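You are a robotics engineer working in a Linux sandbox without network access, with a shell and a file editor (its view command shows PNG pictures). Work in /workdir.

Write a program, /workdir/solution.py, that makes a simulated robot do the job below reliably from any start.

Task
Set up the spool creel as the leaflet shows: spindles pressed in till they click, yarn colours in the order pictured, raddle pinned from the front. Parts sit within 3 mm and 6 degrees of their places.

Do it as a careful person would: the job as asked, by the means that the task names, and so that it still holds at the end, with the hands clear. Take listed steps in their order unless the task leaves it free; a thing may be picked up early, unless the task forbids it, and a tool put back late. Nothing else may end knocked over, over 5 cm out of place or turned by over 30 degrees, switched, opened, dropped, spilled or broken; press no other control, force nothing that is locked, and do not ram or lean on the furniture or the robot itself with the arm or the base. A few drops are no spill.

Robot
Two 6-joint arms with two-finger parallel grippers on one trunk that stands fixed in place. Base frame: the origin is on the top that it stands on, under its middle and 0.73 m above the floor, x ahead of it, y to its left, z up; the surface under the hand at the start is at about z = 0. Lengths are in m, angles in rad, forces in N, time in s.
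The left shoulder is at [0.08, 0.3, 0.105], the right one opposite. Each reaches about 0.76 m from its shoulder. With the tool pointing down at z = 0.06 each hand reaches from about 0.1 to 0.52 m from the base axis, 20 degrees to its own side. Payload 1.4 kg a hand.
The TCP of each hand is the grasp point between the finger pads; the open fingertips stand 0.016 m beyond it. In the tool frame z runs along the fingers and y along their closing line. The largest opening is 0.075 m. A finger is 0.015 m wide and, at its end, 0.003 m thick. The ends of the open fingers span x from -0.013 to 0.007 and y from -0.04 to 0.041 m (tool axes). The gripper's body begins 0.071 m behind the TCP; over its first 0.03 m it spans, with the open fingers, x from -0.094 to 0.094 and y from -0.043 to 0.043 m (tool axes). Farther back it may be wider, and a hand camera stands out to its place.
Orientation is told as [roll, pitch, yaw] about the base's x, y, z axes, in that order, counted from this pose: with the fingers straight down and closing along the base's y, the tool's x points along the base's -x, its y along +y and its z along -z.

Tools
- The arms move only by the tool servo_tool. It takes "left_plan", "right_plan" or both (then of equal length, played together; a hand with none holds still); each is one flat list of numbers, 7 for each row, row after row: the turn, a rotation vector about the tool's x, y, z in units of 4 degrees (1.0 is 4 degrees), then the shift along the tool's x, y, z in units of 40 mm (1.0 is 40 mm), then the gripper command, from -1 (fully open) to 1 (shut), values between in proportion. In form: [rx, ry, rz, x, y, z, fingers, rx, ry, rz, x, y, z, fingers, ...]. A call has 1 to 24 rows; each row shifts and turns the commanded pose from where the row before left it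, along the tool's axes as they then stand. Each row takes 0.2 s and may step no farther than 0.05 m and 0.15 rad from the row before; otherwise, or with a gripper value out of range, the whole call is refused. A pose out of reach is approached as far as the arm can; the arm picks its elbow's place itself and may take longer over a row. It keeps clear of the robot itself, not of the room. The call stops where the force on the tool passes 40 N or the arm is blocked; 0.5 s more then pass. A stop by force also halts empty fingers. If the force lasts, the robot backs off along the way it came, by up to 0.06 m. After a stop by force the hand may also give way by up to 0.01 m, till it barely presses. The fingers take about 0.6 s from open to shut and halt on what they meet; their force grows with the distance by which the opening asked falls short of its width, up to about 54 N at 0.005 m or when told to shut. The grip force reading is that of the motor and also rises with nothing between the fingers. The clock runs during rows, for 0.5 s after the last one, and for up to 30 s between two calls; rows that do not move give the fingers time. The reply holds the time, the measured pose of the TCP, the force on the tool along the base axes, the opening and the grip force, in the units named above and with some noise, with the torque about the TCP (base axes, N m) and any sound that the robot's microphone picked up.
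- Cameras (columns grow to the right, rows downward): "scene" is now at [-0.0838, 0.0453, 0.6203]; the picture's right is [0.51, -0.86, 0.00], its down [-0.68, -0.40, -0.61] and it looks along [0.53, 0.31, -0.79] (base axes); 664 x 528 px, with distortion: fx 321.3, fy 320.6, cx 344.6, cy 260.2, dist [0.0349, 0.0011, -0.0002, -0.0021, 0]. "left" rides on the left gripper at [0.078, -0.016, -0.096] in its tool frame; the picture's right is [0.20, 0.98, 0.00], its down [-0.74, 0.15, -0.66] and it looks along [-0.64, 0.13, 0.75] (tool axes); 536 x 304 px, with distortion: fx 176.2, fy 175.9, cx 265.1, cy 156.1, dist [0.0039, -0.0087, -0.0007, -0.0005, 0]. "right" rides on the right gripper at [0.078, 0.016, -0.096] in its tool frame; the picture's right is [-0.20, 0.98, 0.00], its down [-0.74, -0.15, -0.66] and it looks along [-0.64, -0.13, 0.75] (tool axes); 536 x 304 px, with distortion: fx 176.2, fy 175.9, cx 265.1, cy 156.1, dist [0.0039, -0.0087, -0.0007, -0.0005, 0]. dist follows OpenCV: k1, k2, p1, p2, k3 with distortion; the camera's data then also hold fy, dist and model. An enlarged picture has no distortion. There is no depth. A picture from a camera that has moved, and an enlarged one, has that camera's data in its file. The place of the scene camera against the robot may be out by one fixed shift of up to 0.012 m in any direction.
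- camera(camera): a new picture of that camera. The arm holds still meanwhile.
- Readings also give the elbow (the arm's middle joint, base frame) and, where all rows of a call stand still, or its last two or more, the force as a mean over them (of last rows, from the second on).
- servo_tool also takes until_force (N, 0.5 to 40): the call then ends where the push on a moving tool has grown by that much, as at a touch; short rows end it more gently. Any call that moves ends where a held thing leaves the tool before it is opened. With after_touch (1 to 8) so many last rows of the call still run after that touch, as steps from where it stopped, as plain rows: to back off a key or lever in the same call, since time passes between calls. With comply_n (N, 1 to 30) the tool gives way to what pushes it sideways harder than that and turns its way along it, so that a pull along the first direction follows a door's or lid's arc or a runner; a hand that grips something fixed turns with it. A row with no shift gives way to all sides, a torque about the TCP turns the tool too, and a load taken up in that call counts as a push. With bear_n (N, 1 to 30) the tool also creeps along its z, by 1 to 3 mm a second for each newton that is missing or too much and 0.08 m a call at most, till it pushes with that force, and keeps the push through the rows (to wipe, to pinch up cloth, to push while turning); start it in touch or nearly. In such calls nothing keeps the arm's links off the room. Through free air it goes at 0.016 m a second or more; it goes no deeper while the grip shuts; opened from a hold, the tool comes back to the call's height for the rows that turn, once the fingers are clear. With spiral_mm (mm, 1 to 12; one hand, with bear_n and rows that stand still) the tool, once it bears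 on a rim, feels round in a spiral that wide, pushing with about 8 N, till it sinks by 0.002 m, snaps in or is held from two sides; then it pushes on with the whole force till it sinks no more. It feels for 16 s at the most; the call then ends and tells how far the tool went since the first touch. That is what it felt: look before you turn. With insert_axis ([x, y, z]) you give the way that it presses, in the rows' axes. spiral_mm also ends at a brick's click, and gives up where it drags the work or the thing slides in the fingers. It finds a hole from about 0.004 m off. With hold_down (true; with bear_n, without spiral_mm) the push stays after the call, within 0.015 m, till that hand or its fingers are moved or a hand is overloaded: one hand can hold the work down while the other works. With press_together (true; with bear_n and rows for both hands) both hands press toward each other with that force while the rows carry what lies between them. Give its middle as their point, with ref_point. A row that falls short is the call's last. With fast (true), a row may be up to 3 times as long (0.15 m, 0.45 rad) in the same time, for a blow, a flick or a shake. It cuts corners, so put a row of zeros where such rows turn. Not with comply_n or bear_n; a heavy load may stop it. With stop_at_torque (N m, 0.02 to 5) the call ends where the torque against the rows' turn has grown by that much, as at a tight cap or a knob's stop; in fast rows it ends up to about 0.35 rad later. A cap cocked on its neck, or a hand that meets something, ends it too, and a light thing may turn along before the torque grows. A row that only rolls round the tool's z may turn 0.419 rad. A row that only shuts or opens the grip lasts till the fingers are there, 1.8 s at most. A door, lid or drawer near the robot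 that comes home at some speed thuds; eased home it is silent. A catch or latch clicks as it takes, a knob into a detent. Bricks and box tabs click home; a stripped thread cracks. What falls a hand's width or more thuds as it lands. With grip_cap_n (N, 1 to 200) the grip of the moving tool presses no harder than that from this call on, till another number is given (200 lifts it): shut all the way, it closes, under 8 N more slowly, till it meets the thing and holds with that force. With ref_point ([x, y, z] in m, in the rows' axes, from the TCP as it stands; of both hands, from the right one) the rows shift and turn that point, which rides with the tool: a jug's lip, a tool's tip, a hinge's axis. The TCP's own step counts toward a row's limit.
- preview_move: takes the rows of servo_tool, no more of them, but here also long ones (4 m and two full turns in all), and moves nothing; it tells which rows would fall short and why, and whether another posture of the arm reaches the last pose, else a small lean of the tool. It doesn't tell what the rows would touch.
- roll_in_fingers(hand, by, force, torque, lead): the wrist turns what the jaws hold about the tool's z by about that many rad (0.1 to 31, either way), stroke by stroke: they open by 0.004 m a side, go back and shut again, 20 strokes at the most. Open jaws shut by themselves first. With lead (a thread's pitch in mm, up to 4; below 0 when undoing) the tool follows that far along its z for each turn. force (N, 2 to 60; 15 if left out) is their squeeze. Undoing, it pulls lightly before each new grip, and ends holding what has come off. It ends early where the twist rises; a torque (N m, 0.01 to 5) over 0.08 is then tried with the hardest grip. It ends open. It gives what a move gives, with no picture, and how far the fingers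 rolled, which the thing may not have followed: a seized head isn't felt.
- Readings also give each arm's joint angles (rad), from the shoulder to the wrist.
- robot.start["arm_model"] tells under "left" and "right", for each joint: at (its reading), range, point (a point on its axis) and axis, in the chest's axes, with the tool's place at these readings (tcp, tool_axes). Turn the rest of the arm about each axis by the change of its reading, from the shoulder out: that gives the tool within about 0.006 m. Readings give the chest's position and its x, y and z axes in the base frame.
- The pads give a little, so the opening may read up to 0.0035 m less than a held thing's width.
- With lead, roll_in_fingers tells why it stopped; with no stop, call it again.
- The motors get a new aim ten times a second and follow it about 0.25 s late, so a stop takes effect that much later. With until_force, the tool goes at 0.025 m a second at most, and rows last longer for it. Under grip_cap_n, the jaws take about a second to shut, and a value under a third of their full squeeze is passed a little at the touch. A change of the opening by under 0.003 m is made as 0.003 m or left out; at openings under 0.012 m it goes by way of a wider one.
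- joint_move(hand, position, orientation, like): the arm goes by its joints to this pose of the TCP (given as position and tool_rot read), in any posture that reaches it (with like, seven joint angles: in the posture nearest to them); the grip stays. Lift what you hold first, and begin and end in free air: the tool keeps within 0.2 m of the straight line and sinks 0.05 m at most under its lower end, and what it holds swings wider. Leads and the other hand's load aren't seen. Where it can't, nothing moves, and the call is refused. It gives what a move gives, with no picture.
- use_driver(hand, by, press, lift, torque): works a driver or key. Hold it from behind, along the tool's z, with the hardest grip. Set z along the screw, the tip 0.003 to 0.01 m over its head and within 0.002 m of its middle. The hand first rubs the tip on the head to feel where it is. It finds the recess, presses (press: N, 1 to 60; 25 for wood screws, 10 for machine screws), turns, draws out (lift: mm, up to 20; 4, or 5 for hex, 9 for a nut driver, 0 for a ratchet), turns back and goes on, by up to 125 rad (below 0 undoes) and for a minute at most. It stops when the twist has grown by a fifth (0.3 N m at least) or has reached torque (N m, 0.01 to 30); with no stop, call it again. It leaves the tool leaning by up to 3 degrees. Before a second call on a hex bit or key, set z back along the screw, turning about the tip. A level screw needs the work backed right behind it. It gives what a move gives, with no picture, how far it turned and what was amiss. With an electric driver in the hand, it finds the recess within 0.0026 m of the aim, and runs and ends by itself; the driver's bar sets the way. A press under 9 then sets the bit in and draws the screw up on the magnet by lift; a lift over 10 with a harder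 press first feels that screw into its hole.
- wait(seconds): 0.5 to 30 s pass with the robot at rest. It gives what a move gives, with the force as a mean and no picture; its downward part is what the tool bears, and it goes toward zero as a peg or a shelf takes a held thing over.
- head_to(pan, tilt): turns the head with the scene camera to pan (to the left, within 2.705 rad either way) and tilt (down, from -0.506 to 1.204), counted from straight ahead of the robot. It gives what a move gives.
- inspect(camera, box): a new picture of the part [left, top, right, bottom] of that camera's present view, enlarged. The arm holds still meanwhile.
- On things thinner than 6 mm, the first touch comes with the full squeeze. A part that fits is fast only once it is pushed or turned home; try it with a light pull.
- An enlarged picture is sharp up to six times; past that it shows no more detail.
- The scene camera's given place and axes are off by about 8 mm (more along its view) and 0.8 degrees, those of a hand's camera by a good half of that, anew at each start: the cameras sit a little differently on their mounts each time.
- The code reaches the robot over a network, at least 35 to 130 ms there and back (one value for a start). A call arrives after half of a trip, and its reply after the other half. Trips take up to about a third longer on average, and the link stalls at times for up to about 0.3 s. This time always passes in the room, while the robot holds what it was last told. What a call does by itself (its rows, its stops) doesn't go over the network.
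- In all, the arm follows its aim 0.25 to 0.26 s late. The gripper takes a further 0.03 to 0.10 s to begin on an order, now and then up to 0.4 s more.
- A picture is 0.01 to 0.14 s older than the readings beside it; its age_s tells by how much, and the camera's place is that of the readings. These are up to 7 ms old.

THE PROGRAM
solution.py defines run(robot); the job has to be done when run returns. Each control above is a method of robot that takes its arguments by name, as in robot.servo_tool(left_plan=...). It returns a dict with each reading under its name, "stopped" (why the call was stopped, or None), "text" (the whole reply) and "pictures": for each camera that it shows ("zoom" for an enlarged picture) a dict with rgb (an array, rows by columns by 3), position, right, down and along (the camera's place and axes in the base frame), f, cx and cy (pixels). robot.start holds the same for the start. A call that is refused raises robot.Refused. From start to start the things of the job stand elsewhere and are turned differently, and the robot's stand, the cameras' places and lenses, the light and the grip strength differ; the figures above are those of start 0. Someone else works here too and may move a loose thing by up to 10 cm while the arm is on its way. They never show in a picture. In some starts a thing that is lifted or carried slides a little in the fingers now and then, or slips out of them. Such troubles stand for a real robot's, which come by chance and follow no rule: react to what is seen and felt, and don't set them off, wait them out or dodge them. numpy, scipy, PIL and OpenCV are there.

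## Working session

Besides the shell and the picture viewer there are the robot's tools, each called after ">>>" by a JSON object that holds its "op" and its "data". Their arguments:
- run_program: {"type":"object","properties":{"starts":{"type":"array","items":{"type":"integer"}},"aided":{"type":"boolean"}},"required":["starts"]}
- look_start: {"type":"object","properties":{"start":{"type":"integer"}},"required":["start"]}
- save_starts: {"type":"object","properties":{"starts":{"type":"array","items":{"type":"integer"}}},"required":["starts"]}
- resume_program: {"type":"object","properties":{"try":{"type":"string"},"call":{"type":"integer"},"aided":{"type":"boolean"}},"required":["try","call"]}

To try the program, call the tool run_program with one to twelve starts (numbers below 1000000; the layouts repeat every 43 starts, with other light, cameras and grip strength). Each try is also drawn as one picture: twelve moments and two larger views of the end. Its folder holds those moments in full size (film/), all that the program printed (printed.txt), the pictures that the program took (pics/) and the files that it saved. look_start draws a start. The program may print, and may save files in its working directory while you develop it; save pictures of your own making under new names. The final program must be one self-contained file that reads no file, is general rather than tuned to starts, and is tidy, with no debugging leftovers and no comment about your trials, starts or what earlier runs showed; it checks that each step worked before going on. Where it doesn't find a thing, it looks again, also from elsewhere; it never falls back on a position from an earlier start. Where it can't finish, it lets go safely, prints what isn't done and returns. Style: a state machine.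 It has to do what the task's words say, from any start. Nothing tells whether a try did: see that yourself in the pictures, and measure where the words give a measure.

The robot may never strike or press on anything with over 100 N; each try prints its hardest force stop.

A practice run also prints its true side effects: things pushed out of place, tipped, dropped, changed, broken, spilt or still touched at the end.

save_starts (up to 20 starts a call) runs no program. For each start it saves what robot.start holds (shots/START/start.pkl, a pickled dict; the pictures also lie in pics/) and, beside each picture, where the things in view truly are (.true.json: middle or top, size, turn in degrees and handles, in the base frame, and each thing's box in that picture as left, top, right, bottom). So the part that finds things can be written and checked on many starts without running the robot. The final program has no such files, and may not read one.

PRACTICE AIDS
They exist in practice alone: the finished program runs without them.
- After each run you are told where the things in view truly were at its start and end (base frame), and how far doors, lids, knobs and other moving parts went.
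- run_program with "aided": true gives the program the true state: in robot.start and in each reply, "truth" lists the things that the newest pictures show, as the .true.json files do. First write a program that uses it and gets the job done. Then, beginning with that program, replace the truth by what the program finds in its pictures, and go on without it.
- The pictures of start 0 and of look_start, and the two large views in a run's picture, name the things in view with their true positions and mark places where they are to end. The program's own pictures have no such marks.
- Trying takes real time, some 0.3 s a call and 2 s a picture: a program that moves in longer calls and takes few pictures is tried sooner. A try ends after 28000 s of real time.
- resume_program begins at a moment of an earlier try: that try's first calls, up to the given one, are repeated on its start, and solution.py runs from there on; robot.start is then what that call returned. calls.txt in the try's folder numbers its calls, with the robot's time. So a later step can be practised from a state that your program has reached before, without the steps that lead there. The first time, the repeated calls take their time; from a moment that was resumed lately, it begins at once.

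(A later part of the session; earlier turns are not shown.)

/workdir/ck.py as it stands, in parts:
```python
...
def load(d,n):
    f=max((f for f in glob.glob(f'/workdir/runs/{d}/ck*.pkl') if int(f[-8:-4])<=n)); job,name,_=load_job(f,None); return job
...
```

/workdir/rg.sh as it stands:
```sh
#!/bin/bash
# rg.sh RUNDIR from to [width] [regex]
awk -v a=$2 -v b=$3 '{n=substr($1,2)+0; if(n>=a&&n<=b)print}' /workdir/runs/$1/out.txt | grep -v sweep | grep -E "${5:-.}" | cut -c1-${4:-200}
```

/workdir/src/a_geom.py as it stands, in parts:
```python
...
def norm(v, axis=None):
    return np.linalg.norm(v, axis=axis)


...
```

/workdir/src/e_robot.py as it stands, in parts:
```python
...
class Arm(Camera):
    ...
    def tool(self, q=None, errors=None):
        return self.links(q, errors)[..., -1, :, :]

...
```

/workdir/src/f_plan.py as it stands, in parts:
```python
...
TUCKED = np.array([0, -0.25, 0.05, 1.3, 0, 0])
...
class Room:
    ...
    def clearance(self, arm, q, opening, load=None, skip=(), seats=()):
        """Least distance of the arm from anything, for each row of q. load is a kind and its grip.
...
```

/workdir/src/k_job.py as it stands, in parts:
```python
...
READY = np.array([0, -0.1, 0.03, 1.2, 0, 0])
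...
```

>>> {"op": "run_program", "data": {"starts": [132,146,168,133,136,139,141,148,154,162], "aided": true}}

```text
start 132: the program ran to its end; ended at 1375 s after 974 calls; force stops 0; side effects: none; picture: runs/052_start132/film.png
truly, at the start (base frame, m): blue warp spool middle [0.335, 0.488, 0.034], turned -62.0 degrees; orange warp spool middle [0.156, 0.341, 0.034], turned -83.0 degrees; cream warp spool middle [0.44, 0.521, 0.034], turned -104.0 degrees; green warp spool middle [0.125, 0.466, 0.034], turned -84.0 degrees; yellow warp spool middle [0.317, 0.401, 0.034], turned 5.0 degrees; red warp spool middle [0.443, 0.378, 0.034], turned -83.0 degrees; forked post middle [0.159, 0.114, 0.043], turned 69.0 degrees; forked post middle [0.298, -0.115, 0.043], turned -99.0 degrees; raddle middle [0.458, 0.16, 0.027], turned -90.0 degrees; locking pin middle [0.246, -0.193, 0.028], turned -90.0 degrees; locking pin middle [0.246, -0.247, 0.028], turned -90.0 degrees; spool spindle middle [0.363, -0.07, 0.057], turned -90.0 degrees; spool spindle middle [0.363, -0.14, 0.057], turned -90.0 degrees; spool spindle middle [0.363, -0.21, 0.057], turned -90.0 degrees; spool spindle middle [0.433, -0.07, 0.057], turned -90.0 degrees; spool spindle middle [0.433, -0.14, 0.057], turned -90.0 degrees
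truly, at the end (base frame, m): blue warp spool middle [0.366, 0.284, 0.07], turned -153.0 degrees; orange warp spool middle [0.308, 0.234, 0.07], turned 80.0 degrees; cream warp spool middle [0.366, 0.186, 0.07], turned -134.0 degrees; green warp spool middle [0.308, 0.135, 0.07], turned 126.0 degrees; yellow warp spool middle [0.366, 0.085, 0.07], turned -56.0 degrees; red warp spool middle [0.308, 0.034, 0.07], turned -127.0 degrees; forked post middle [0.246, 0.295, 0.051], turned -91.0 degrees; forked post middle [0.246, 0.025, 0.051], turned -91.0 degrees; raddle middle [0.246, 0.16, 0.085], turned -90.0 degrees; locking pin middle [0.239, 0.295, 0.081], turned -90.0 degrees; locking pin middle [0.239, 0.026, 0.081], turned -84.0 degrees; spool spindle middle [0.366, 0.285, 0.063], turned -45.0 degrees; spool spindle middle [0.308, 0.235, 0.063], turned -75.0 degrees; spool spindle middle [0.308, 0.135, 0.063], turned -90.0 degrees; spool spindle middle [0.366, 0.185, 0.063], turned -60.0 degrees
The creel is set up.

start 146: the program ran to its end; ended at 1884 s after 1477 calls; force stops 0; side effects: none; picture: runs/052_start146/film.png
truly, at the start (base frame, m): blue warp spool middle [0.337, 0.482, 0.034], turned -101.0 degrees; cream warp spool middle [0.477, 0.497, 0.034], turned -107.0 degrees; green warp spool middle [0.224, 0.601, 0.034], turned -66.0 degrees; yellow warp spool middle [0.322, 0.384, 0.034], turned -88.0 degrees; red warp spool middle [0.426, 0.417, 0.034], turned 108.0 degrees; forked post middle [0.201, -0.08, 0.043], turned -31.0 degrees; forked post middle [0.029, -0.087, 0.043], turned 21.0 degrees; raddle middle [0.432, 0.123, 0.025], turned -88.0 degrees; locking pin middle [0.246, -0.193, 0.028], turned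 -90.0 degrees; locking pin middle [0.246, -0.247, 0.028], turned -90.0 degrees; spool spindle middle [0.363, -0.07, 0.057], turned -90.0 degrees; spool spindle middle [0.363, -0.14, 0.057], turned -90.0 degrees; spool spindle middle [0.363, -0.21, 0.057], turned -90.0 degrees; spool spindle middle [0.433, -0.07, 0.057], turned -90.0 degrees; spool spindle middle [0.433, -0.14, 0.057], turned -90.0 degrees; spool spindle middle [0.433, -0.21, 0.057], turned -90.0 degrees
truly, at the end (base frame, m): blue warp spool middle [0.366, 0.285, 0.07], turned 168.0 degrees; orange warp spool middle [0.309, 0.234, 0.07], turned 136.0 degrees; cream warp spool middle [0.366, 0.185, 0.07], turned -137.0 degrees; green warp spool middle [0.308, 0.135, 0.07], turned -157.0 degrees; yellow warp spool middle [0.366, 0.085, 0.07], turned -163.0 degrees; red warp spool middle [0.309, 0.035, 0.07], turned 47.0 degrees; forked post middle [0.246, 0.295, 0.051], turned 89.0 degrees; forked post middle [0.246, 0.025, 0.051], turned 90.0 degrees; raddle middle [0.246, 0.16, 0.085], turned -90.0 degrees; locking pin middle [0.24, 0.025, 0.081], turned -91.0 degrees; locking pin middle [0.239, 0.295, 0.081], turned -92.0 degrees; spool spindle middle [0.366, 0.285, 0.063], turned -30.0 degrees; spool spindle middle [0.308, 0.235, 0.063], turned -31.0 degrees; spool spindle middle [0.366, 0.185, 0.063], turned -75.0 degrees; spool spindle middle [0.308, 0.135, 0.063], turned -75.0 degrees; spool spindle middle [0.308, 0.035, 0.063], turned -75.0 degrees
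Setback in 'insert': the raddle doesn't go in
Setback in 'insert': the raddle doesn't go in
Setback in 'insert': the hand can't reach that far
The creel is set up.

start 168: the program ran to its end; ended at 1049 s after 841 calls; force stops 0; side effects: none; picture: runs/052_start168/film.png
truly, at the start (base frame, m): blue warp spool middle [0.334, 0.691, 0.034], turned -95.0 degrees; orange warp spool middle [0.103, 0.492, 0.034], turned -64.0 degrees; cream warp spool middle [0.447, 0.682, 0.034], turned 175.0 degrees; green warp spool middle [0.129, 0.719, 0.034], turned -115.0 degrees; yellow warp spool middle [0.245, 0.611, 0.034], turned -108.0 degrees; red warp spool middle [0.478, 0.559, 0.034], turned -104.0 degrees; forked post middle [0.387, -0.107, 0.043], turned -24.0 degrees; forked post middle [0.099, 0.428, 0.043], turned -31.0 degrees; raddle middle [0.483, 0.361, 0.025], turned -88.0 degrees; locking pin middle [0.246, 0.007, 0.028], turned -90.0 degrees; locking pin middle [0.246, -0.047, 0.028], turned -90.0 degrees; spool spindle middle [0.363, 0.13, 0.057], turned -90.0 degrees; spool spindle middle [0.363, 0.06, 0.057], turned -90.0 degrees; spool spindle middle [0.363, -0.01, 0.057], turned -90.0 degrees; spool spindle middle [0.433, 0.13, 0.057], turned -90.0 degrees; spool spindle middle [0.433, 0.06, 0.057], turned -90.0 degrees
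truly, at the end (base frame, m): blue warp spool middle [0.366, 0.485, 0.07], turned -156.0 degrees; orange warp spool middle [0.308, 0.435, 0.07], turned -139.0 degrees; cream warp spool middle [0.365, 0.385, 0.07], turned 144.0 degrees; green warp spool middle [0.307, 0.335, 0.07], turned 169.0 degrees; yellow warp spool middle [0.365, 0.285, 0.07], turned 162.0 degrees; red warp spool middle [0.308, 0.235, 0.07], turned -165.0 degrees; forked post middle [0.246, 0.495, 0.051], turned 90.0 degrees; forked post middle [0.246, 0.225, 0.051], turned 90.0 degrees; raddle middle [0.246, 0.361, 0.085], turned -90.0 degrees; locking pin middle [0.239, 0.225, 0.081], turned -86.0 degrees; locking pin middle [0.239, 0.495, 0.081], turned -88.0 degrees; spool spindle middle [0.366, 0.285, 0.063], turned -75.0 degrees; spool spindle middle [0.308, 0.435, 0.063], turned -30.0 degrees; spool spindle middle [0.308, 0.335, 0.063], turned -30.0 degrees; spool spindle middle [0.366, 0.485, 0.063], turned -44.0 degrees; spool spindle middle [0.366, 0.385, 0.063], turned -59.0 degrees
The creel is set up.

start 133: the program ran to its end; ended at 1151 s after 906 calls; force stops 0; side effects: winder leaflet was pushed out of place; picture: runs/052_start133/film.png
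truly, at the start (base frame, m): blue warp spool middle [0.345, 0.668, 0.034], turned -93.0 degrees; orange warp spool middle [0.237, 0.591, 0.034], turned -66.0 degrees; cream warp spool middle [0.417, 0.708, 0.034], turned -128.0 degrees; green warp spool middle [0.116, 0.626, 0.034], turned -80.0 degrees; yellow warp spool middle [0.362, 0.589, 0.034], turned -93.0 degrees; red warp spool middle [0.449, 0.605, 0.034], turned -116.0 degrees; forked post middle [0.424, -0.08, 0.043], turned -105.0 degrees; forked post middle [0.168, 0.125, 0.043], turned -125.0 degrees; raddle middle [0.458, 0.36, 0.027], turned -90.0 degrees; locking pin middle [0.246, 0.007, 0.028], turned -90.0 degrees; locking pin middle [0.246, -0.047, 0.028], turned -90.0 degrees; spool spindle middle [0.363, 0.13, 0.057], turned -90.0 degrees; spool spindle middle [0.363, 0.06, 0.057], turned -90.0 degrees; spool spindle middle [0.363, -0.01, 0.057], turned -90.0 degrees; spool spindle middle [0.433, 0.13, 0.057], turned -90.0 degrees; spool spindle middle [0.433, 0.06, 0.057], turned -90.0 degrees
truly, at the end (base frame, m): blue warp spool middle [0.367, 0.485, 0.07], turned -139.0 degrees; orange warp spool middle [0.309, 0.436, 0.07], turned -98.0 degrees; cream warp spool middle [0.367, 0.385, 0.07], turned -144.0 degrees; green warp spool middle [0.308, 0.336, 0.07], turned -110.0 degrees; yellow warp spool middle [0.367, 0.285, 0.07], turned -124.0 degrees; red warp spool middle [0.308, 0.235, 0.07], turned -132.0 degrees; forked post middle [0.246, 0.225, 0.051], turned -90.0 degrees; forked post middle [0.246, 0.495, 0.051], turned 90.0 degrees; raddle middle [0.246, 0.361, 0.085], turned -90.0 degrees; locking pin middle [0.24, 0.225, 0.081], turned -79.0 degrees; locking pin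 middle [0.24, 0.496, 0.081], turned -90.0 degrees; spool spindle middle [0.366, 0.285, 0.063], turned -75.0 degrees; spool spindle middle [0.308, 0.435, 0.063], turned -30.0 degrees; spool spindle middle [0.308, 0.335, 0.063], turned -30.0 degrees; spool spindle middle [0.366, 0.485, 0.063], turned -45.0 degrees; spool spindle middle [0.366, 0.385, 0.063], turned -60.0 degrees
The creel is set up.

start 136: the program ran to its end; ended at 1157 s after 932 calls; force stops 0; side effects: none; picture: runs/052_start136/film.png
truly, at the start (base frame, m): blue warp spool middle [0.344, 0.68, 0.034], turned -91.0 degrees; orange warp spool middle [0.182, 0.586, 0.034], turned -25.0 degrees; cream warp spool middle [0.423, 0.704, 0.034], turned -125.0 degrees; green warp spool middle [0.185, 0.785, 0.034], turned -74.0 degrees; yellow warp spool middle [0.308, 0.578, 0.034], turned -180.0 degrees; red warp spool middle [0.371, 0.602, 0.034], turned -86.0 degrees; forked post middle [0.148, -0.029, 0.043], turned 52.0 degrees; raddle middle [0.458, 0.36, 0.027], turned -90.0 degrees; locking pin middle [0.246, 0.007, 0.028], turned -90.0 degrees; locking pin middle [0.246, -0.047, 0.028], turned -90.0 degrees; spool spindle middle [0.363, 0.13, 0.057], turned -90.0 degrees; spool spindle middle [0.363, 0.06, 0.057], turned -90.0 degrees; spool spindle middle [0.363, -0.01, 0.057], turned -90.0 degrees; spool spindle middle [0.433, 0.13, 0.057], turned -90.0 degrees; spool spindle middle [0.433, 0.06, 0.057], turned -90.0 degrees; spool spindle middle [0.433, -0.01, 0.057], turned -90.0 degrees
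truly, at the end (base frame, m): blue warp spool middle [0.366, 0.485, 0.07], turned -135.0 degrees; orange warp spool middle [0.308, 0.434, 0.07], turned -69.0 degrees; cream warp spool middle [0.366, 0.385, 0.07], turned -142.0 degrees; green warp spool middle [0.308, 0.335, 0.07], turned -148.0 degrees; yellow warp spool middle [0.366, 0.285, 0.07], turned 136.0 degrees; red warp spool middle [0.308, 0.235, 0.07], turned -116.0 degrees; forked post middle [0.246, 0.495, 0.051], turned -89.0 degrees; forked post middle [0.246, 0.225, 0.051], turned -89.0 degrees; raddle middle [0.247, 0.359, 0.085], turned -90.0 degrees; locking pin middle [0.24, 0.225, 0.081], turned -87.0 degrees; locking pin middle [0.239, 0.494, 0.081], turned -89.0 degrees; spool spindle middle [0.366, 0.285, 0.063], turned -74.0 degrees; spool spindle middle [0.308, 0.435, 0.063], turned -14.0 degrees; spool spindle middle [0.308, 0.335, 0.063], turned -30.0 degrees; spool spindle middle [0.366, 0.485, 0.063], turned -44.0 degrees; spool spindle middle [0.366, 0.385, 0.063], turned -59.0 degrees
The creel is set up.

start 139: the program ran to its end; ended at 1113 s after 871 calls; force stops 0; side effects: none; picture: runs/052_start139/film.png
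truly, at the start (base frame, m): blue warp spool middle [0.327, 0.578, 0.034], turned 176.0 degrees; orange warp spool middle [0.129, 0.392, 0.034], turned -117.0 degrees; cream warp spool middle [0.395, 0.637, 0.034], turned -93.0 degrees; green warp spool middle [0.144, 0.554, 0.034], turned -83.0 degrees; yellow warp spool middle [0.288, 0.471, 0.034], turned -90.0 degrees; red warp spool middle [0.459, 0.467, 0.034], turned -176.0 degrees; forked post middle [0.303, -0.031, 0.043], turned -31.0 degrees; forked post middle [0.336, -0.22, 0.043], turned -103.0 degrees; raddle middle [0.458, 0.26, 0.027], turned -90.0 degrees; locking pin middle [0.246, -0.093, 0.028], turned -90.0 degrees; locking pin middle [0.246, -0.147, 0.028], turned -90.0 degrees; spool spindle middle [0.363, 0.03, 0.057], turned -90.0 degrees; spool spindle middle [0.363, -0.04, 0.057], turned -90.0 degrees; spool spindle middle [0.363, -0.11, 0.057], turned -90.0 degrees; spool spindle middle [0.433, 0.03, 0.057], turned -90.0 degrees; spool spindle middle [0.433, -0.04, 0.057], turned -90.0 degrees
truly, at the end (base frame, m): blue warp spool middle [0.367, 0.385, 0.07], turned 115.0 degrees; orange warp spool middle [0.307, 0.335, 0.07], turned 18.0 degrees; cream warp spool middle [0.367, 0.285, 0.07], turned -108.0 degrees; green warp spool middle [0.308, 0.235, 0.07], turned -174.0 degrees; yellow warp spool middle [0.367, 0.186, 0.07], turned -166.0 degrees; red warp spool middle [0.309, 0.135, 0.07], turned 154.0 degrees; forked post middle [0.246, 0.395, 0.051], turned 90.0 degrees; forked post middle [0.246, 0.125, 0.051], turned -90.0 degrees; raddle middle [0.246, 0.26, 0.085], turned -90.0 degrees; locking pin middle [0.239, 0.395, 0.081], turned -88.0 degrees; locking pin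 middle [0.238, 0.125, 0.081], turned -88.0 degrees; spool spindle middle [0.366, 0.385, 0.063], turned -30.0 degrees; spool spindle middle [0.308, 0.335, 0.063], turned -59.0 degrees; spool spindle middle [0.308, 0.235, 0.063], turned -75.0 degrees; spool spindle middle [0.366, 0.285, 0.063], turned -60.0 degrees; spool spindle middle [0.366, 0.185, 0.063], turned -30.0 degrees
The creel is set up.

start 141: the program ran to its end; ended at 1106 s after 844 calls; force stops 0; side effects: none; picture: runs/052_start141/film.png
truly, at the start (base frame, m): blue warp spool middle [0.274, 0.636, 0.034], turned -72.0 degrees; orange warp spool middle [0.191, 0.55, 0.034], turned -88.0 degrees; cream warp spool middle [0.42, 0.624, 0.034], turned 146.0 degrees; green warp spool middle [0.164, 0.702, 0.034], turned -65.0 degrees; yellow warp spool middle [0.287, 0.548, 0.034], turned 106.0 degrees; red warp spool middle [0.386, 0.543, 0.034], turned -114.0 degrees; forked post middle [0.271, -0.162, 0.043], turned -6.0 degrees; forked post middle [0.457, 0.016, 0.043], turned -122.0 degrees; raddle middle [0.408, 0.31, 0.027], turned -90.0 degrees; locking pin middle [0.196, -0.043, 0.028], turned -90.0 degrees; locking pin middle [0.196, -0.097, 0.028], turned -90.0 degrees; spool spindle middle [0.313, 0.08, 0.057], turned -90.0 degrees; spool spindle middle [0.313, 0.01, 0.057], turned -90.0 degrees; spool spindle middle [0.313, -0.06, 0.057], turned -90.0 degrees; spool spindle middle [0.383, 0.08, 0.057], turned -90.0 degrees; spool spindle middle [0.383, 0.01, 0.057], turned -90.0 degrees
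truly, at the end (base frame, m): blue warp spool middle [0.316, 0.434, 0.07], turned -132.0 degrees; orange warp spool middle [0.258, 0.385, 0.07], turned -103.0 degrees; cream warp spool middle [0.317, 0.335, 0.07], turned 117.0 degrees; green warp spool middle [0.258, 0.285, 0.07], turned -155.0 degrees; yellow warp spool middle [0.315, 0.235, 0.07], turned 46.0 degrees; red warp spool middle [0.257, 0.185, 0.07], turned -159.0 degrees; forked post middle [0.196, 0.175, 0.051], turned 90.0 degrees; forked post middle [0.196, 0.445, 0.051], turned -90.0 degrees; raddle middle [0.197, 0.311, 0.085], turned -90.0 degrees; locking pin middle [0.189, 0.176, 0.081], turned -87.0 degrees; locking pin middle [0.189, 0.446, 0.081], turned -91.0 degrees; spool spindle middle [0.316, 0.435, 0.063], turned -14.0 degrees; spool spindle middle [0.258, 0.385, 0.063], turned 0.0 degrees; spool spindle middle [0.316, 0.235, 0.063], turned -29.0 degrees; spool spindle middle [0.316, 0.335, 0.063], turned -60.0 degrees; spool spindle middle [0.258, 0.285, 0.063], turned -31.0 degrees
The creel is set up.

start 148: the program ran to its end; ended at 1371 s after 982 calls; force stops 0; side effects: none; picture: runs/052_start148/film.png
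truly, at the start (base frame, m): blue warp spool middle [0.317, 0.486, 0.034], turned -99.0 degrees; orange warp spool middle [0.26, 0.413, 0.034], turned 175.0 degrees; cream warp spool middle [0.432, 0.479, 0.034], turned 30.0 degrees; green warp spool middle [0.246, 0.59, 0.034], turned -71.0 degrees; yellow warp spool middle [0.331, 0.376, 0.034], turned -103.0 degrees; red warp spool middle [0.448, 0.379, 0.034], turned -99.0 degrees; forked post middle [0.088, 0.137, 0.043], turned 15.0 degrees; forked post middle [0.159, 0.129, 0.043], turned 174.0 degrees; raddle middle [0.458, 0.16, 0.027], turned -90.0 degrees; locking pin middle [0.246, -0.193, 0.028], turned -90.0 degrees; locking pin middle [0.246, -0.247, 0.028], turned -90.0 degrees; spool spindle middle [0.363, -0.07, 0.057], turned -90.0 degrees; spool spindle middle [0.363, -0.14, 0.057], turned -90.0 degrees; spool spindle middle [0.363, -0.21, 0.057], turned -90.0 degrees; spool spindle middle [0.433, -0.07, 0.057], turned -90.0 degrees; spool spindle middle [0.433, -0.14, 0.057], turned -90.0 degrees
truly, at the end (base frame, m): blue warp spool middle [0.367, 0.285, 0.07], turned -144.0 degrees; orange warp spool middle [0.309, 0.235, 0.07], turned -170.0 degrees; cream warp spool middle [0.366, 0.185, 0.07], turned 0.0 degrees; green warp spool middle [0.309, 0.135, 0.07], turned -146.0 degrees; yellow warp spool middle [0.367, 0.085, 0.07], turned -147.0 degrees; red warp spool middle [0.308, 0.036, 0.07], turned -143.0 degrees; forked post middle [0.246, 0.025, 0.051], turned -90.0 degrees; forked post middle [0.246, 0.295, 0.051], turned -90.0 degrees; raddle middle [0.246, 0.161, 0.085], turned -90.0 degrees; locking pin middle [0.24, 0.295, 0.081], turned -90.0 degrees; locking pin middle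 [0.24, 0.025, 0.081], turned -80.0 degrees; spool spindle middle [0.366, 0.285, 0.063], turned -44.0 degrees; spool spindle middle [0.366, 0.085, 0.063], turned -61.0 degrees; spool spindle middle [0.308, 0.135, 0.063], turned -60.0 degrees; spool spindle middle [0.366, 0.185, 0.063], turned -60.0 degrees; spool spindle middle [0.308, 0.235, 0.063], turned -45.0 degrees
The creel is set up.

start 154: the program ran to its end; ended at 1618 s after 1175 calls; force stops 0; side effects: none; picture: runs/052_start154/film.png
truly, at the start (base frame, m): blue warp spool middle [0.32, 0.425, 0.034], turned -114.0 degrees; orange warp spool middle [0.19, 0.336, 0.034], turned -61.0 degrees; cream warp spool middle [0.389, 0.418, 0.034], turned -87.0 degrees; green warp spool middle [0.159, 0.44, 0.034], turned -64.0 degrees; yellow warp spool middle [0.279, 0.357, 0.034], turned 83.0 degrees; red warp spool middle [0.411, 0.33, 0.034], turned 31.0 degrees; forked post middle [0.277, -0.351, 0.043], turned -66.0 degrees; forked post middle [0.484, -0.196, 0.043], turned 88.0 degrees; raddle middle [0.43, 0.075, 0.025], turned -91.0 degrees; locking pin middle [0.246, -0.243, 0.028], turned -90.0 degrees; locking pin middle [0.246, -0.297, 0.028], turned -90.0 degrees; spool spindle middle [0.363, -0.12, 0.057], turned -90.0 degrees; spool spindle middle [0.363, -0.19, 0.057], turned -90.0 degrees; spool spindle middle [0.363, -0.26, 0.057], turned -90.0 degrees; spool spindle middle [0.433, -0.12, 0.057], turned -90.0 degrees; spool spindle middle [0.433, -0.19, 0.057], turned -90.0 degrees
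truly, at the end (base frame, m): blue warp spool middle [0.366, 0.235, 0.07], turned -145.0 degrees; orange warp spool middle [0.309, 0.185, 0.07], turned -152.0 degrees; cream warp spool middle [0.367, 0.135, 0.07], turned -132.0 degrees; green warp spool middle [0.309, 0.085, 0.07], turned -109.0 degrees; yellow warp spool middle [0.366, 0.035, 0.07], turned 53.0 degrees; red warp spool middle [0.309, -0.015, 0.07], turned -15.0 degrees; forked post middle [0.246, 0.245, 0.051], turned 91.0 degrees; forked post middle [0.247, -0.025, 0.051], turned 89.0 degrees; raddle middle [0.246, 0.11, 0.085], turned -90.0 degrees; locking pin middle [0.239, 0.245, 0.081], turned -87.0 degrees; locking pin middle [0.24, -0.025, 0.081], turned -89.0 degrees; spool spindle middle [0.366, 0.235, 0.063], turned -43.0 degrees; spool spindle middle [0.308, 0.185, 0.063], turned -45.0 degrees; spool spindle middle [0.366, 0.135, 0.063], turned -45.0 degrees; spool spindle middle [0.308, 0.085, 0.063], turned -45.0 degrees; spool spindle middle [0.308, -0.015, 0.063], turned -47.0 degrees
Setback in 'examine': the base is not where it was
The creel is set up.

start 162: the program ran to its end; ended at 1313 s after 956 calls; force stops 0; side effects: none; picture: runs/052_start162/film.png
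truly, at the start (base frame, m): blue warp spool middle [0.316, 0.484, 0.034], turned -104.0 degrees; orange warp spool middle [0.172, 0.372, 0.034], turned -84.0 degrees; cream warp spool middle [0.54, 0.458, 0.034], turned -65.0 degrees; green warp spool middle [0.147, 0.518, 0.034], turned -107.0 degrees; yellow warp spool middle [0.305, 0.408, 0.034], turned -105.0 degrees; red warp spool middle [0.417, 0.434, 0.034], turned -70.0 degrees; forked post middle [0.178, 0.157, 0.043], turned -11.0 degrees; forked post middle [0.142, -0.206, 0.043], turned 133.0 degrees; raddle middle [0.458, 0.16, 0.027], turned -90.0 degrees; locking pin middle [0.246, -0.193, 0.028], turned -90.0 degrees; locking pin middle [0.246, -0.247, 0.028], turned -90.0 degrees; spool spindle middle [0.363, -0.07, 0.057], turned -90.0 degrees; spool spindle middle [0.363, -0.14, 0.057], turned -90.0 degrees; spool spindle middle [0.363, -0.21, 0.057], turned -90.0 degrees; spool spindle middle [0.433, -0.07, 0.057], turned -90.0 degrees; spool spindle middle [0.433, -0.14, 0.057], turned -90.0 degrees
truly, at the end (base frame, m): blue warp spool middle [0.366, 0.285, 0.07], turned -147.0 degrees; orange warp spool middle [0.309, 0.235, 0.07], turned 158.0 degrees; cream warp spool middle [0.366, 0.185, 0.07], turned -124.0 degrees; green warp spool middle [0.307, 0.135, 0.07], turned 149.0 degrees; yellow warp spool middle [0.367, 0.085, 0.07], turned -179.0 degrees; red warp spool middle [0.308, 0.035, 0.07], turned -143.0 degrees; forked post middle [0.246, 0.295, 0.051], turned 90.0 degrees; forked post middle [0.246, 0.025, 0.051], turned 90.0 degrees; raddle middle [0.246, 0.159, 0.085], turned -90.0 degrees; locking pin middle [0.24, 0.294, 0.081], turned -86.0 degrees; locking pin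 middle [0.24, 0.024, 0.081], turned -85.0 degrees; spool spindle middle [0.366, 0.285, 0.063], turned -44.0 degrees; spool spindle middle [0.366, 0.185, 0.063], turned -60.0 degrees; spool spindle middle [0.308, 0.235, 0.063], turned -44.0 degrees; purple warp spool middle [0.233, 0.48, 0.034], turned -90.0 degrees
Setback in 'reach': the cream spool is not where it was
The creel is set up.
```

```bash
cd /workdir; grep -n "true " runs/052_start133/out.txt | grep -i "leaflet\|winder" | head; ./rg.sh 052_start133 0 2000 170 "CHOOSE|DOUBT|SETBACK|sweep r|^.{0,14}sweep r" | head -40; grep "sweep r" runs/052_start133/out.txt | cut -c1-150 | head -50; ls runs/052_start133/film
```

```text
[71 147s] DOUBT orange spool [265. 581.  34.] True
[78 154s] CHOOSE spindle 1 left tilt 15 w8 at [ 0.  0. 58.] cost 1.2 
[114 195s] CHOOSE spindle 3 left tilt 15 w8 at [ 0.  0. 58.] cost 1.2 
[152 239s] CHOOSE spindle 5 left tilt 15 w8 at [ 0.  0. 58.] cost 1.2 
[187 275s] CHOOSE spindle 2 left tilt 30 w8 at [ 0.  0. 58.] cost 1.2 
[223 316s] CHOOSE spindle 4 left tilt 30 w8 at [ 0.  0. 58.] cost 1.2 
[261 360s] CHOOSE spindle 6 left tilt 30 w8 at [ 0.  0. 58.] cost 1.2 
[306 405s] CHOOSE blue spool left tilt 30 w44 at [ 0.  0. 40.] cost 1.7 
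[344 448s] CHOOSE cream spool left tilt 30 w44 at [ 0.  0. 40.] cost 1.6 
[390 499s] CHOOSE yellow spool left tilt 15 w44 at [ 0.  0. 40.] cost 1.6 
[443 552s] CHOOSE orange spool left tilt 45 w44 at [ 0.  0. 40.] cost 1.5 
[483 598s] CHOOSE green spool left tilt 45 w44 at [ 0.  0. 40.] cost 3.2 
[524 647s] CHOOSE red spool left tilt 30 w44 at [ 0.  0. 40.] cost 1.6 
[566 696s] CHOOSE left post left tilt -0 w30 at [ 0.  0. 55.] cost 1.5 
[603 747s] CHOOSE right post left tilt 30 w24 at [ 0.  0. 48.] cost 1.7 
[657 802s] CHOOSE raddle left tilt -0 w10 at [ 0. 62. 20.] cost 2.6 
[715 864s] CHOOSE left pin left tilt 70 w16 at [-7.  0. 58.] cost 4.5 
[799 984s] CHOOSE right pin right tilt 80 w16 at [-8.  0. 57.] cost 4.6 
[4 11s]    sweep r [ 0.    0.43 -0.3   1.43  0.01  0.01] -> [ 0.   -0.1   0.03  1.2   0.    0.  ]
[5 13s]    sweep r [-0.   -0.1   0.03  1.2   0.   -0.  ] -> [-2.3  -0.1   0.03  1.2   0.    0.  ]
[7 20s]    sweep r [-2.3  -0.09  0.02  1.19 -0.   -0.  ] -> [-2.3   0.4  -0.45  1.45  0.    0.  ]
[34 82s]    sweep r [-2.3   0.4  -0.45  1.45 -0.    0.  ] -> [ 0.98 -0.1   0.05  1.2   0.    0.  ]
[38 92s]    sweep r [ 0.98 -0.1   0.05  1.2   0.01  0.  ] -> [ 1.18  0.25 -0.2   0.9  -0.4   0.7 ]
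[40 95s]    sweep r [ 1.19  0.25 -0.2   0.9  -0.4   0.7 ] -> [ 0.78  0.    0.1   0.9   0.4  -0.7 ]
[42 100s]    sweep r [ 0.79  0.    0.1   0.89  0.4  -0.69] -> [ 0.41 -0.67  0.57  1.1   0.12 -0.13]
[48 104s]    sweep r [ 0.4  -0.68  0.58  1.1   0.12 -0.13] -> [-2.3   0.4  -0.45  1.45  0.    0.  ]
[800 991s]    sweep r [-2.3   0.4  -0.45  1.46 -0.    0.  ] -> [ 1.36  0.13 -0.09  1.42 -0.2  -1.75]
[803 1005s]    sweep r [ 1.36  0.13 -0.09  1.42 -0.19 -1.75] -> [ 1.36  0.14  0.3   1.02 -0.2  -1.75]
[818 1017s]    sweep r [ 1.46  0.19  0.46  0.84 -0.21 -1.64] -> [ 1.48  0.09  0.25  0.5  -0.13 -1.58]
[819 1020s]    sweep r [ 1.48  0.09  0.25  0.5  -0.14 -1.58] -> [ 1.5   0.1   0.42 -0.33 -0.06 -1.52]
[820 1023s]    sweep r [ 1.5   0.1   0.43 -0.33 -0.06 -1.52] -> [ 1.5   0.44  0.69 -0.94 -0.07 -1.52]
[864 1072s]    sweep r [ 1.34  0.29  0.86 -0.95  0.12 -1.57] -> [-2.3   0.26 -0.46  1.4   0.   -0.  ]
[867 1087s]    sweep r [-2.29  0.25 -0.45  1.4  -0.01  0.  ] -> [-2.3   0.4  -0.45  1.45  0.    0.  ]
00_0s.png
01_65s.png
02_95s.png
03_154s.png
04_219s.png
05_272s.png
06_382s.png
07_472s.png
08_652s.png
09_900s.png
10_1002s.png
11_1151s.png
```

View /workdir/runs/052_start133/film.png

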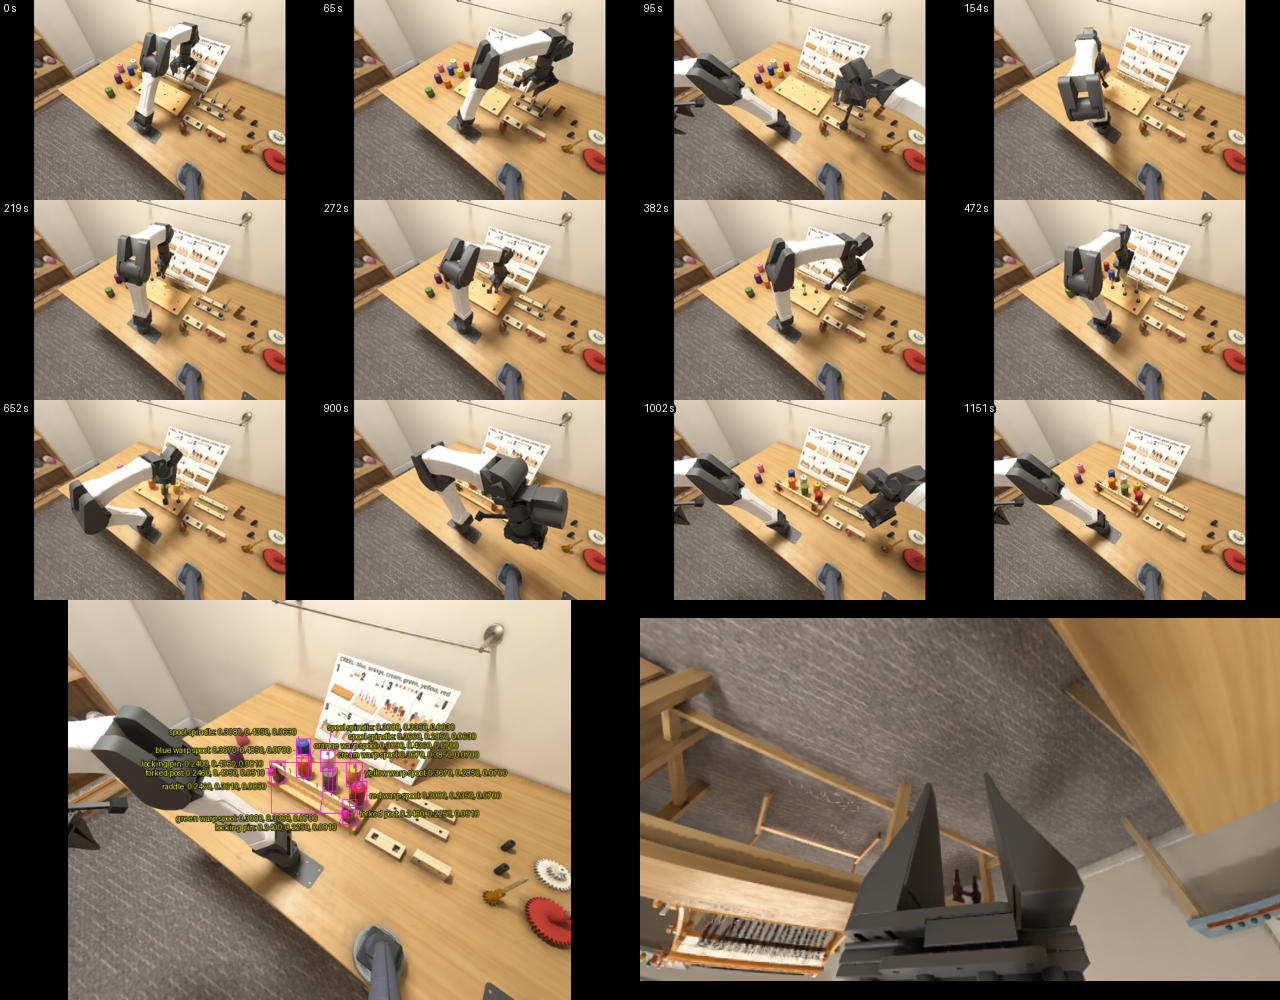

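```bash
cd /workdir; for d in runs/052_*; do echo -n "$(basename $d) $(stat -c %y $d/out.txt | cut -c12-19) "; grep "STATE" $d/out.txt | tail -1; done; rm -rf runs/052*/pics; ./rg.sh 052_start133 855 906 150 | grep -v "pic " | head -20; cat > /tmp/p1.py <<'E'
import sys; sys.argv=['x']
exec(open('/workdir/ck.py').read())
job=load('052_start133',870); arm=job.room.arms[1]; room=job.room
a=np.array([1.34,0.29,0.86,-0.95,0.12,-1.57]); b=np.array([-2.3,0.26,-0.46,1.4,0,0])
for q in np.linspace(a,b,12): t=arm.tool(q)[:3,3]; print(q.round(2),(t*1000).round(),round(norm((t-arm.stand[:3,3])[:2])*1000),room.clearance(arm,q[None],.04).round(3))
for q in (READY,TUCKED,arm.parked):
    t=arm.tool(q)[:3,3]; print((t*1000).round(),round(norm((t-arm.stand[:3,3])[:2])*1000))
c=room.clutter; h=(c.distances==0).sum(-1); bb=c.bare
im=np.dstack([np.uint8(h*10),np.uint8((bb>0)*70+(bb>.04)*70),np.uint8(h*10)])[::-1,::-1]; print(c.origin,h.shape)
m=cv2.imread(sorted(glob.glob('/workdir/runs/052_start133/mos*.png'))[0]); m=cv2.resize(m,None,fx=.38,fy=.38,interpolation=cv2.INTER_AREA)
im=cv2.resize(im,None,fx=4,fy=4,interpolation=0); out=np.zeros((max(len(m),len(im)),m.shape[1]+im.shape[1],3),np.uint8); out[:len(im),:im.shape[1]]=im; out[:len(m),im.shape[1]:]=m
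cv2.imwrite('/workdir/view/a.png',out)
E
python3 /tmp/p1.py
```

```text
052_start132 06:36:35 [974 1375s] STATE report cpu 163 wall 2722 mem 329
052_start133 06:32:12 [906 1151s] STATE report cpu 144 wall 2492 mem 321
052_start136 06:35:52 [932 1157s] STATE report cpu 130 wall 2691 mem 322
052_start139 06:32:31 [871 1113s] STATE report cpu 139 wall 2495 mem 321
052_start141 06:30:26 [844 1106s] STATE report cpu 128 wall 2366 mem 321
052_start146 07:24:26 [1477 1884s] STATE report cpu 221 wall 5625 mem 323
052_start148 06:37:21 [982 1371s] STATE report cpu 151 wall 2764 mem 319
052_start154 06:48:17 [1175 1618s] STATE report cpu 197 wall 3456 mem 400
052_start162 06:34:32 [956 1313s] STATE report cpu 185 wall 2613 mem 395
052_start168 06:27:49 [841 1049s] STATE report cpu 122 wall 2230 mem 320
[855 1058s]    at [-2.15  0.06  6.87] [-0.35  0.64  0.02] F [-1.3 -6.   2.4]
[856 1058s]    true locking pin [233. 225.  81.] -86.0 91
[856 1060s]    r 2 rows {'comply_n': 30} err [ 0.11 -0.7   2.01] [ 0  6 -3  2  2 -9] F [-0.2 -5.7  1.7] w 14.9 g 12.3  
[858 1060s]    at [-1.2   0.26  6.36] [-0.33  0.8   0.1 ] F [-0.2 -5.7  1.7]
[859 1060s]    true locking pin [236. 226.  81.] -86.0 91
[859 1066s]    r 24 rows {'comply_n': 30} err [-0.42 -0.15  1.08] [-4 -1 -3 12  9 -7] F [-2.5 -4.7  2.1] w 14.9 g 12.1  
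[861 1066s]    at [-2.83  0.8   2.69] [-0.41  1.63  0.04] F [-2.5 -4.7  2.1]
[861 1066s] WORK 8.3 -> 2.7
[862 1068s] STATE release cpu 140 wall 2367 mem 321
[863 1068s]    true locking pin [236. 225.  81.] -79.0 92
[864 1072s] STATE examine cpu 140 wall 2372 mem 321
[872 1098s]    hyp 0 0.80 1.00 [-1.3  -0.7   4.14]
[872 1098s] FINAL pin 0.80 [ 1.15 -1.26  5.9 ] [-0.   -0.76 -0.1 ]
[872 1098s] STATE push cpu 141 wall 2394 mem 321
[872 1098s] PUSH right pin left tilt -75 w0 at [ 6.  0. 64.] cost 1.4
[877 1109s]    l 2 rows {'comply_n': 30} err [0.65 0.63 0.7 ] [-1 -7  6 -5 -6  6] F [ 1.5 -1.3  3.2] w 0.0 g 0.1  
[878 1110s]    l 2 rows {'comply_n': 30} err [-0.51  1.26 -0.44] [-1 -3  0 -5 -6  6] F [ 1.5 -2.1  3.2] w 0.0 g 0.2  
[883 1110s]    true locking pin [238. 225.  81.] -80.0 92
[883 1116s]    l 24 rows {'comply_n': 30} err [-8.27  1.81  0.34] [  2   4   1 -36   9   9] F [-4.7 -1.1  4.4] w 0.0 g 0.5  
[883 1116s]    pushed [0.   1.17 0.59] F [-4.7 -1.1  4.4]
[ 1.34  0.29  0.86 -0.95  0.12 -1.57] [224. 158.  95.] 487 [0.03]
[ 1.01  0.29  0.74 -0.74  0.11 -1.43] [375.  95.  89.] 506 [0.03]
[ 0.68  0.28  0.62 -0.52  0.1  -1.28] [496. -20.  87.] 518 [0.03]
[ 0.35  0.28  0.5  -0.31  0.09 -1.14] [ 568. -171.   89.] 524 [0.03]
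[ 0.02  0.28  0.38 -0.1   0.08 -1.  ] [ 582. -337.   95.] 523 [0.03]
[-0.31  0.28  0.26  0.12  0.07 -0.86] [ 537. -496.  105.] 516 [0.03]
[-0.65  0.27  0.14  0.33  0.05 -0.71] [ 441. -625.  118.] 501 [0.03]
[-0.98  0.27  0.02  0.55  0.04 -0.57] [ 311. -710.  134.] 480 [0.03]
[-1.31  0.27 -0.1   0.76  0.03 -0.43] [ 165. -741.  152.] 454 [0.03]
[-1.64  0.27 -0.22  0.97  0.02 -0.29] [  25. -721.  174.] 422 [0.03]
[-1.97  0.26 -0.34  1.19  0.01 -0.14] [ -91. -656.  197.] 387 [0.03]
[-2.3   0.26 -0.46  1.4   0.    0.  ] [-169. -562.  221.] 348 [0.03]
[ 360. -316.  206.] 301
[ 316. -315.  231.] 257
[-169. -562.  171.] 348
[-0.1 -1.   0. ] (100, 201)
```

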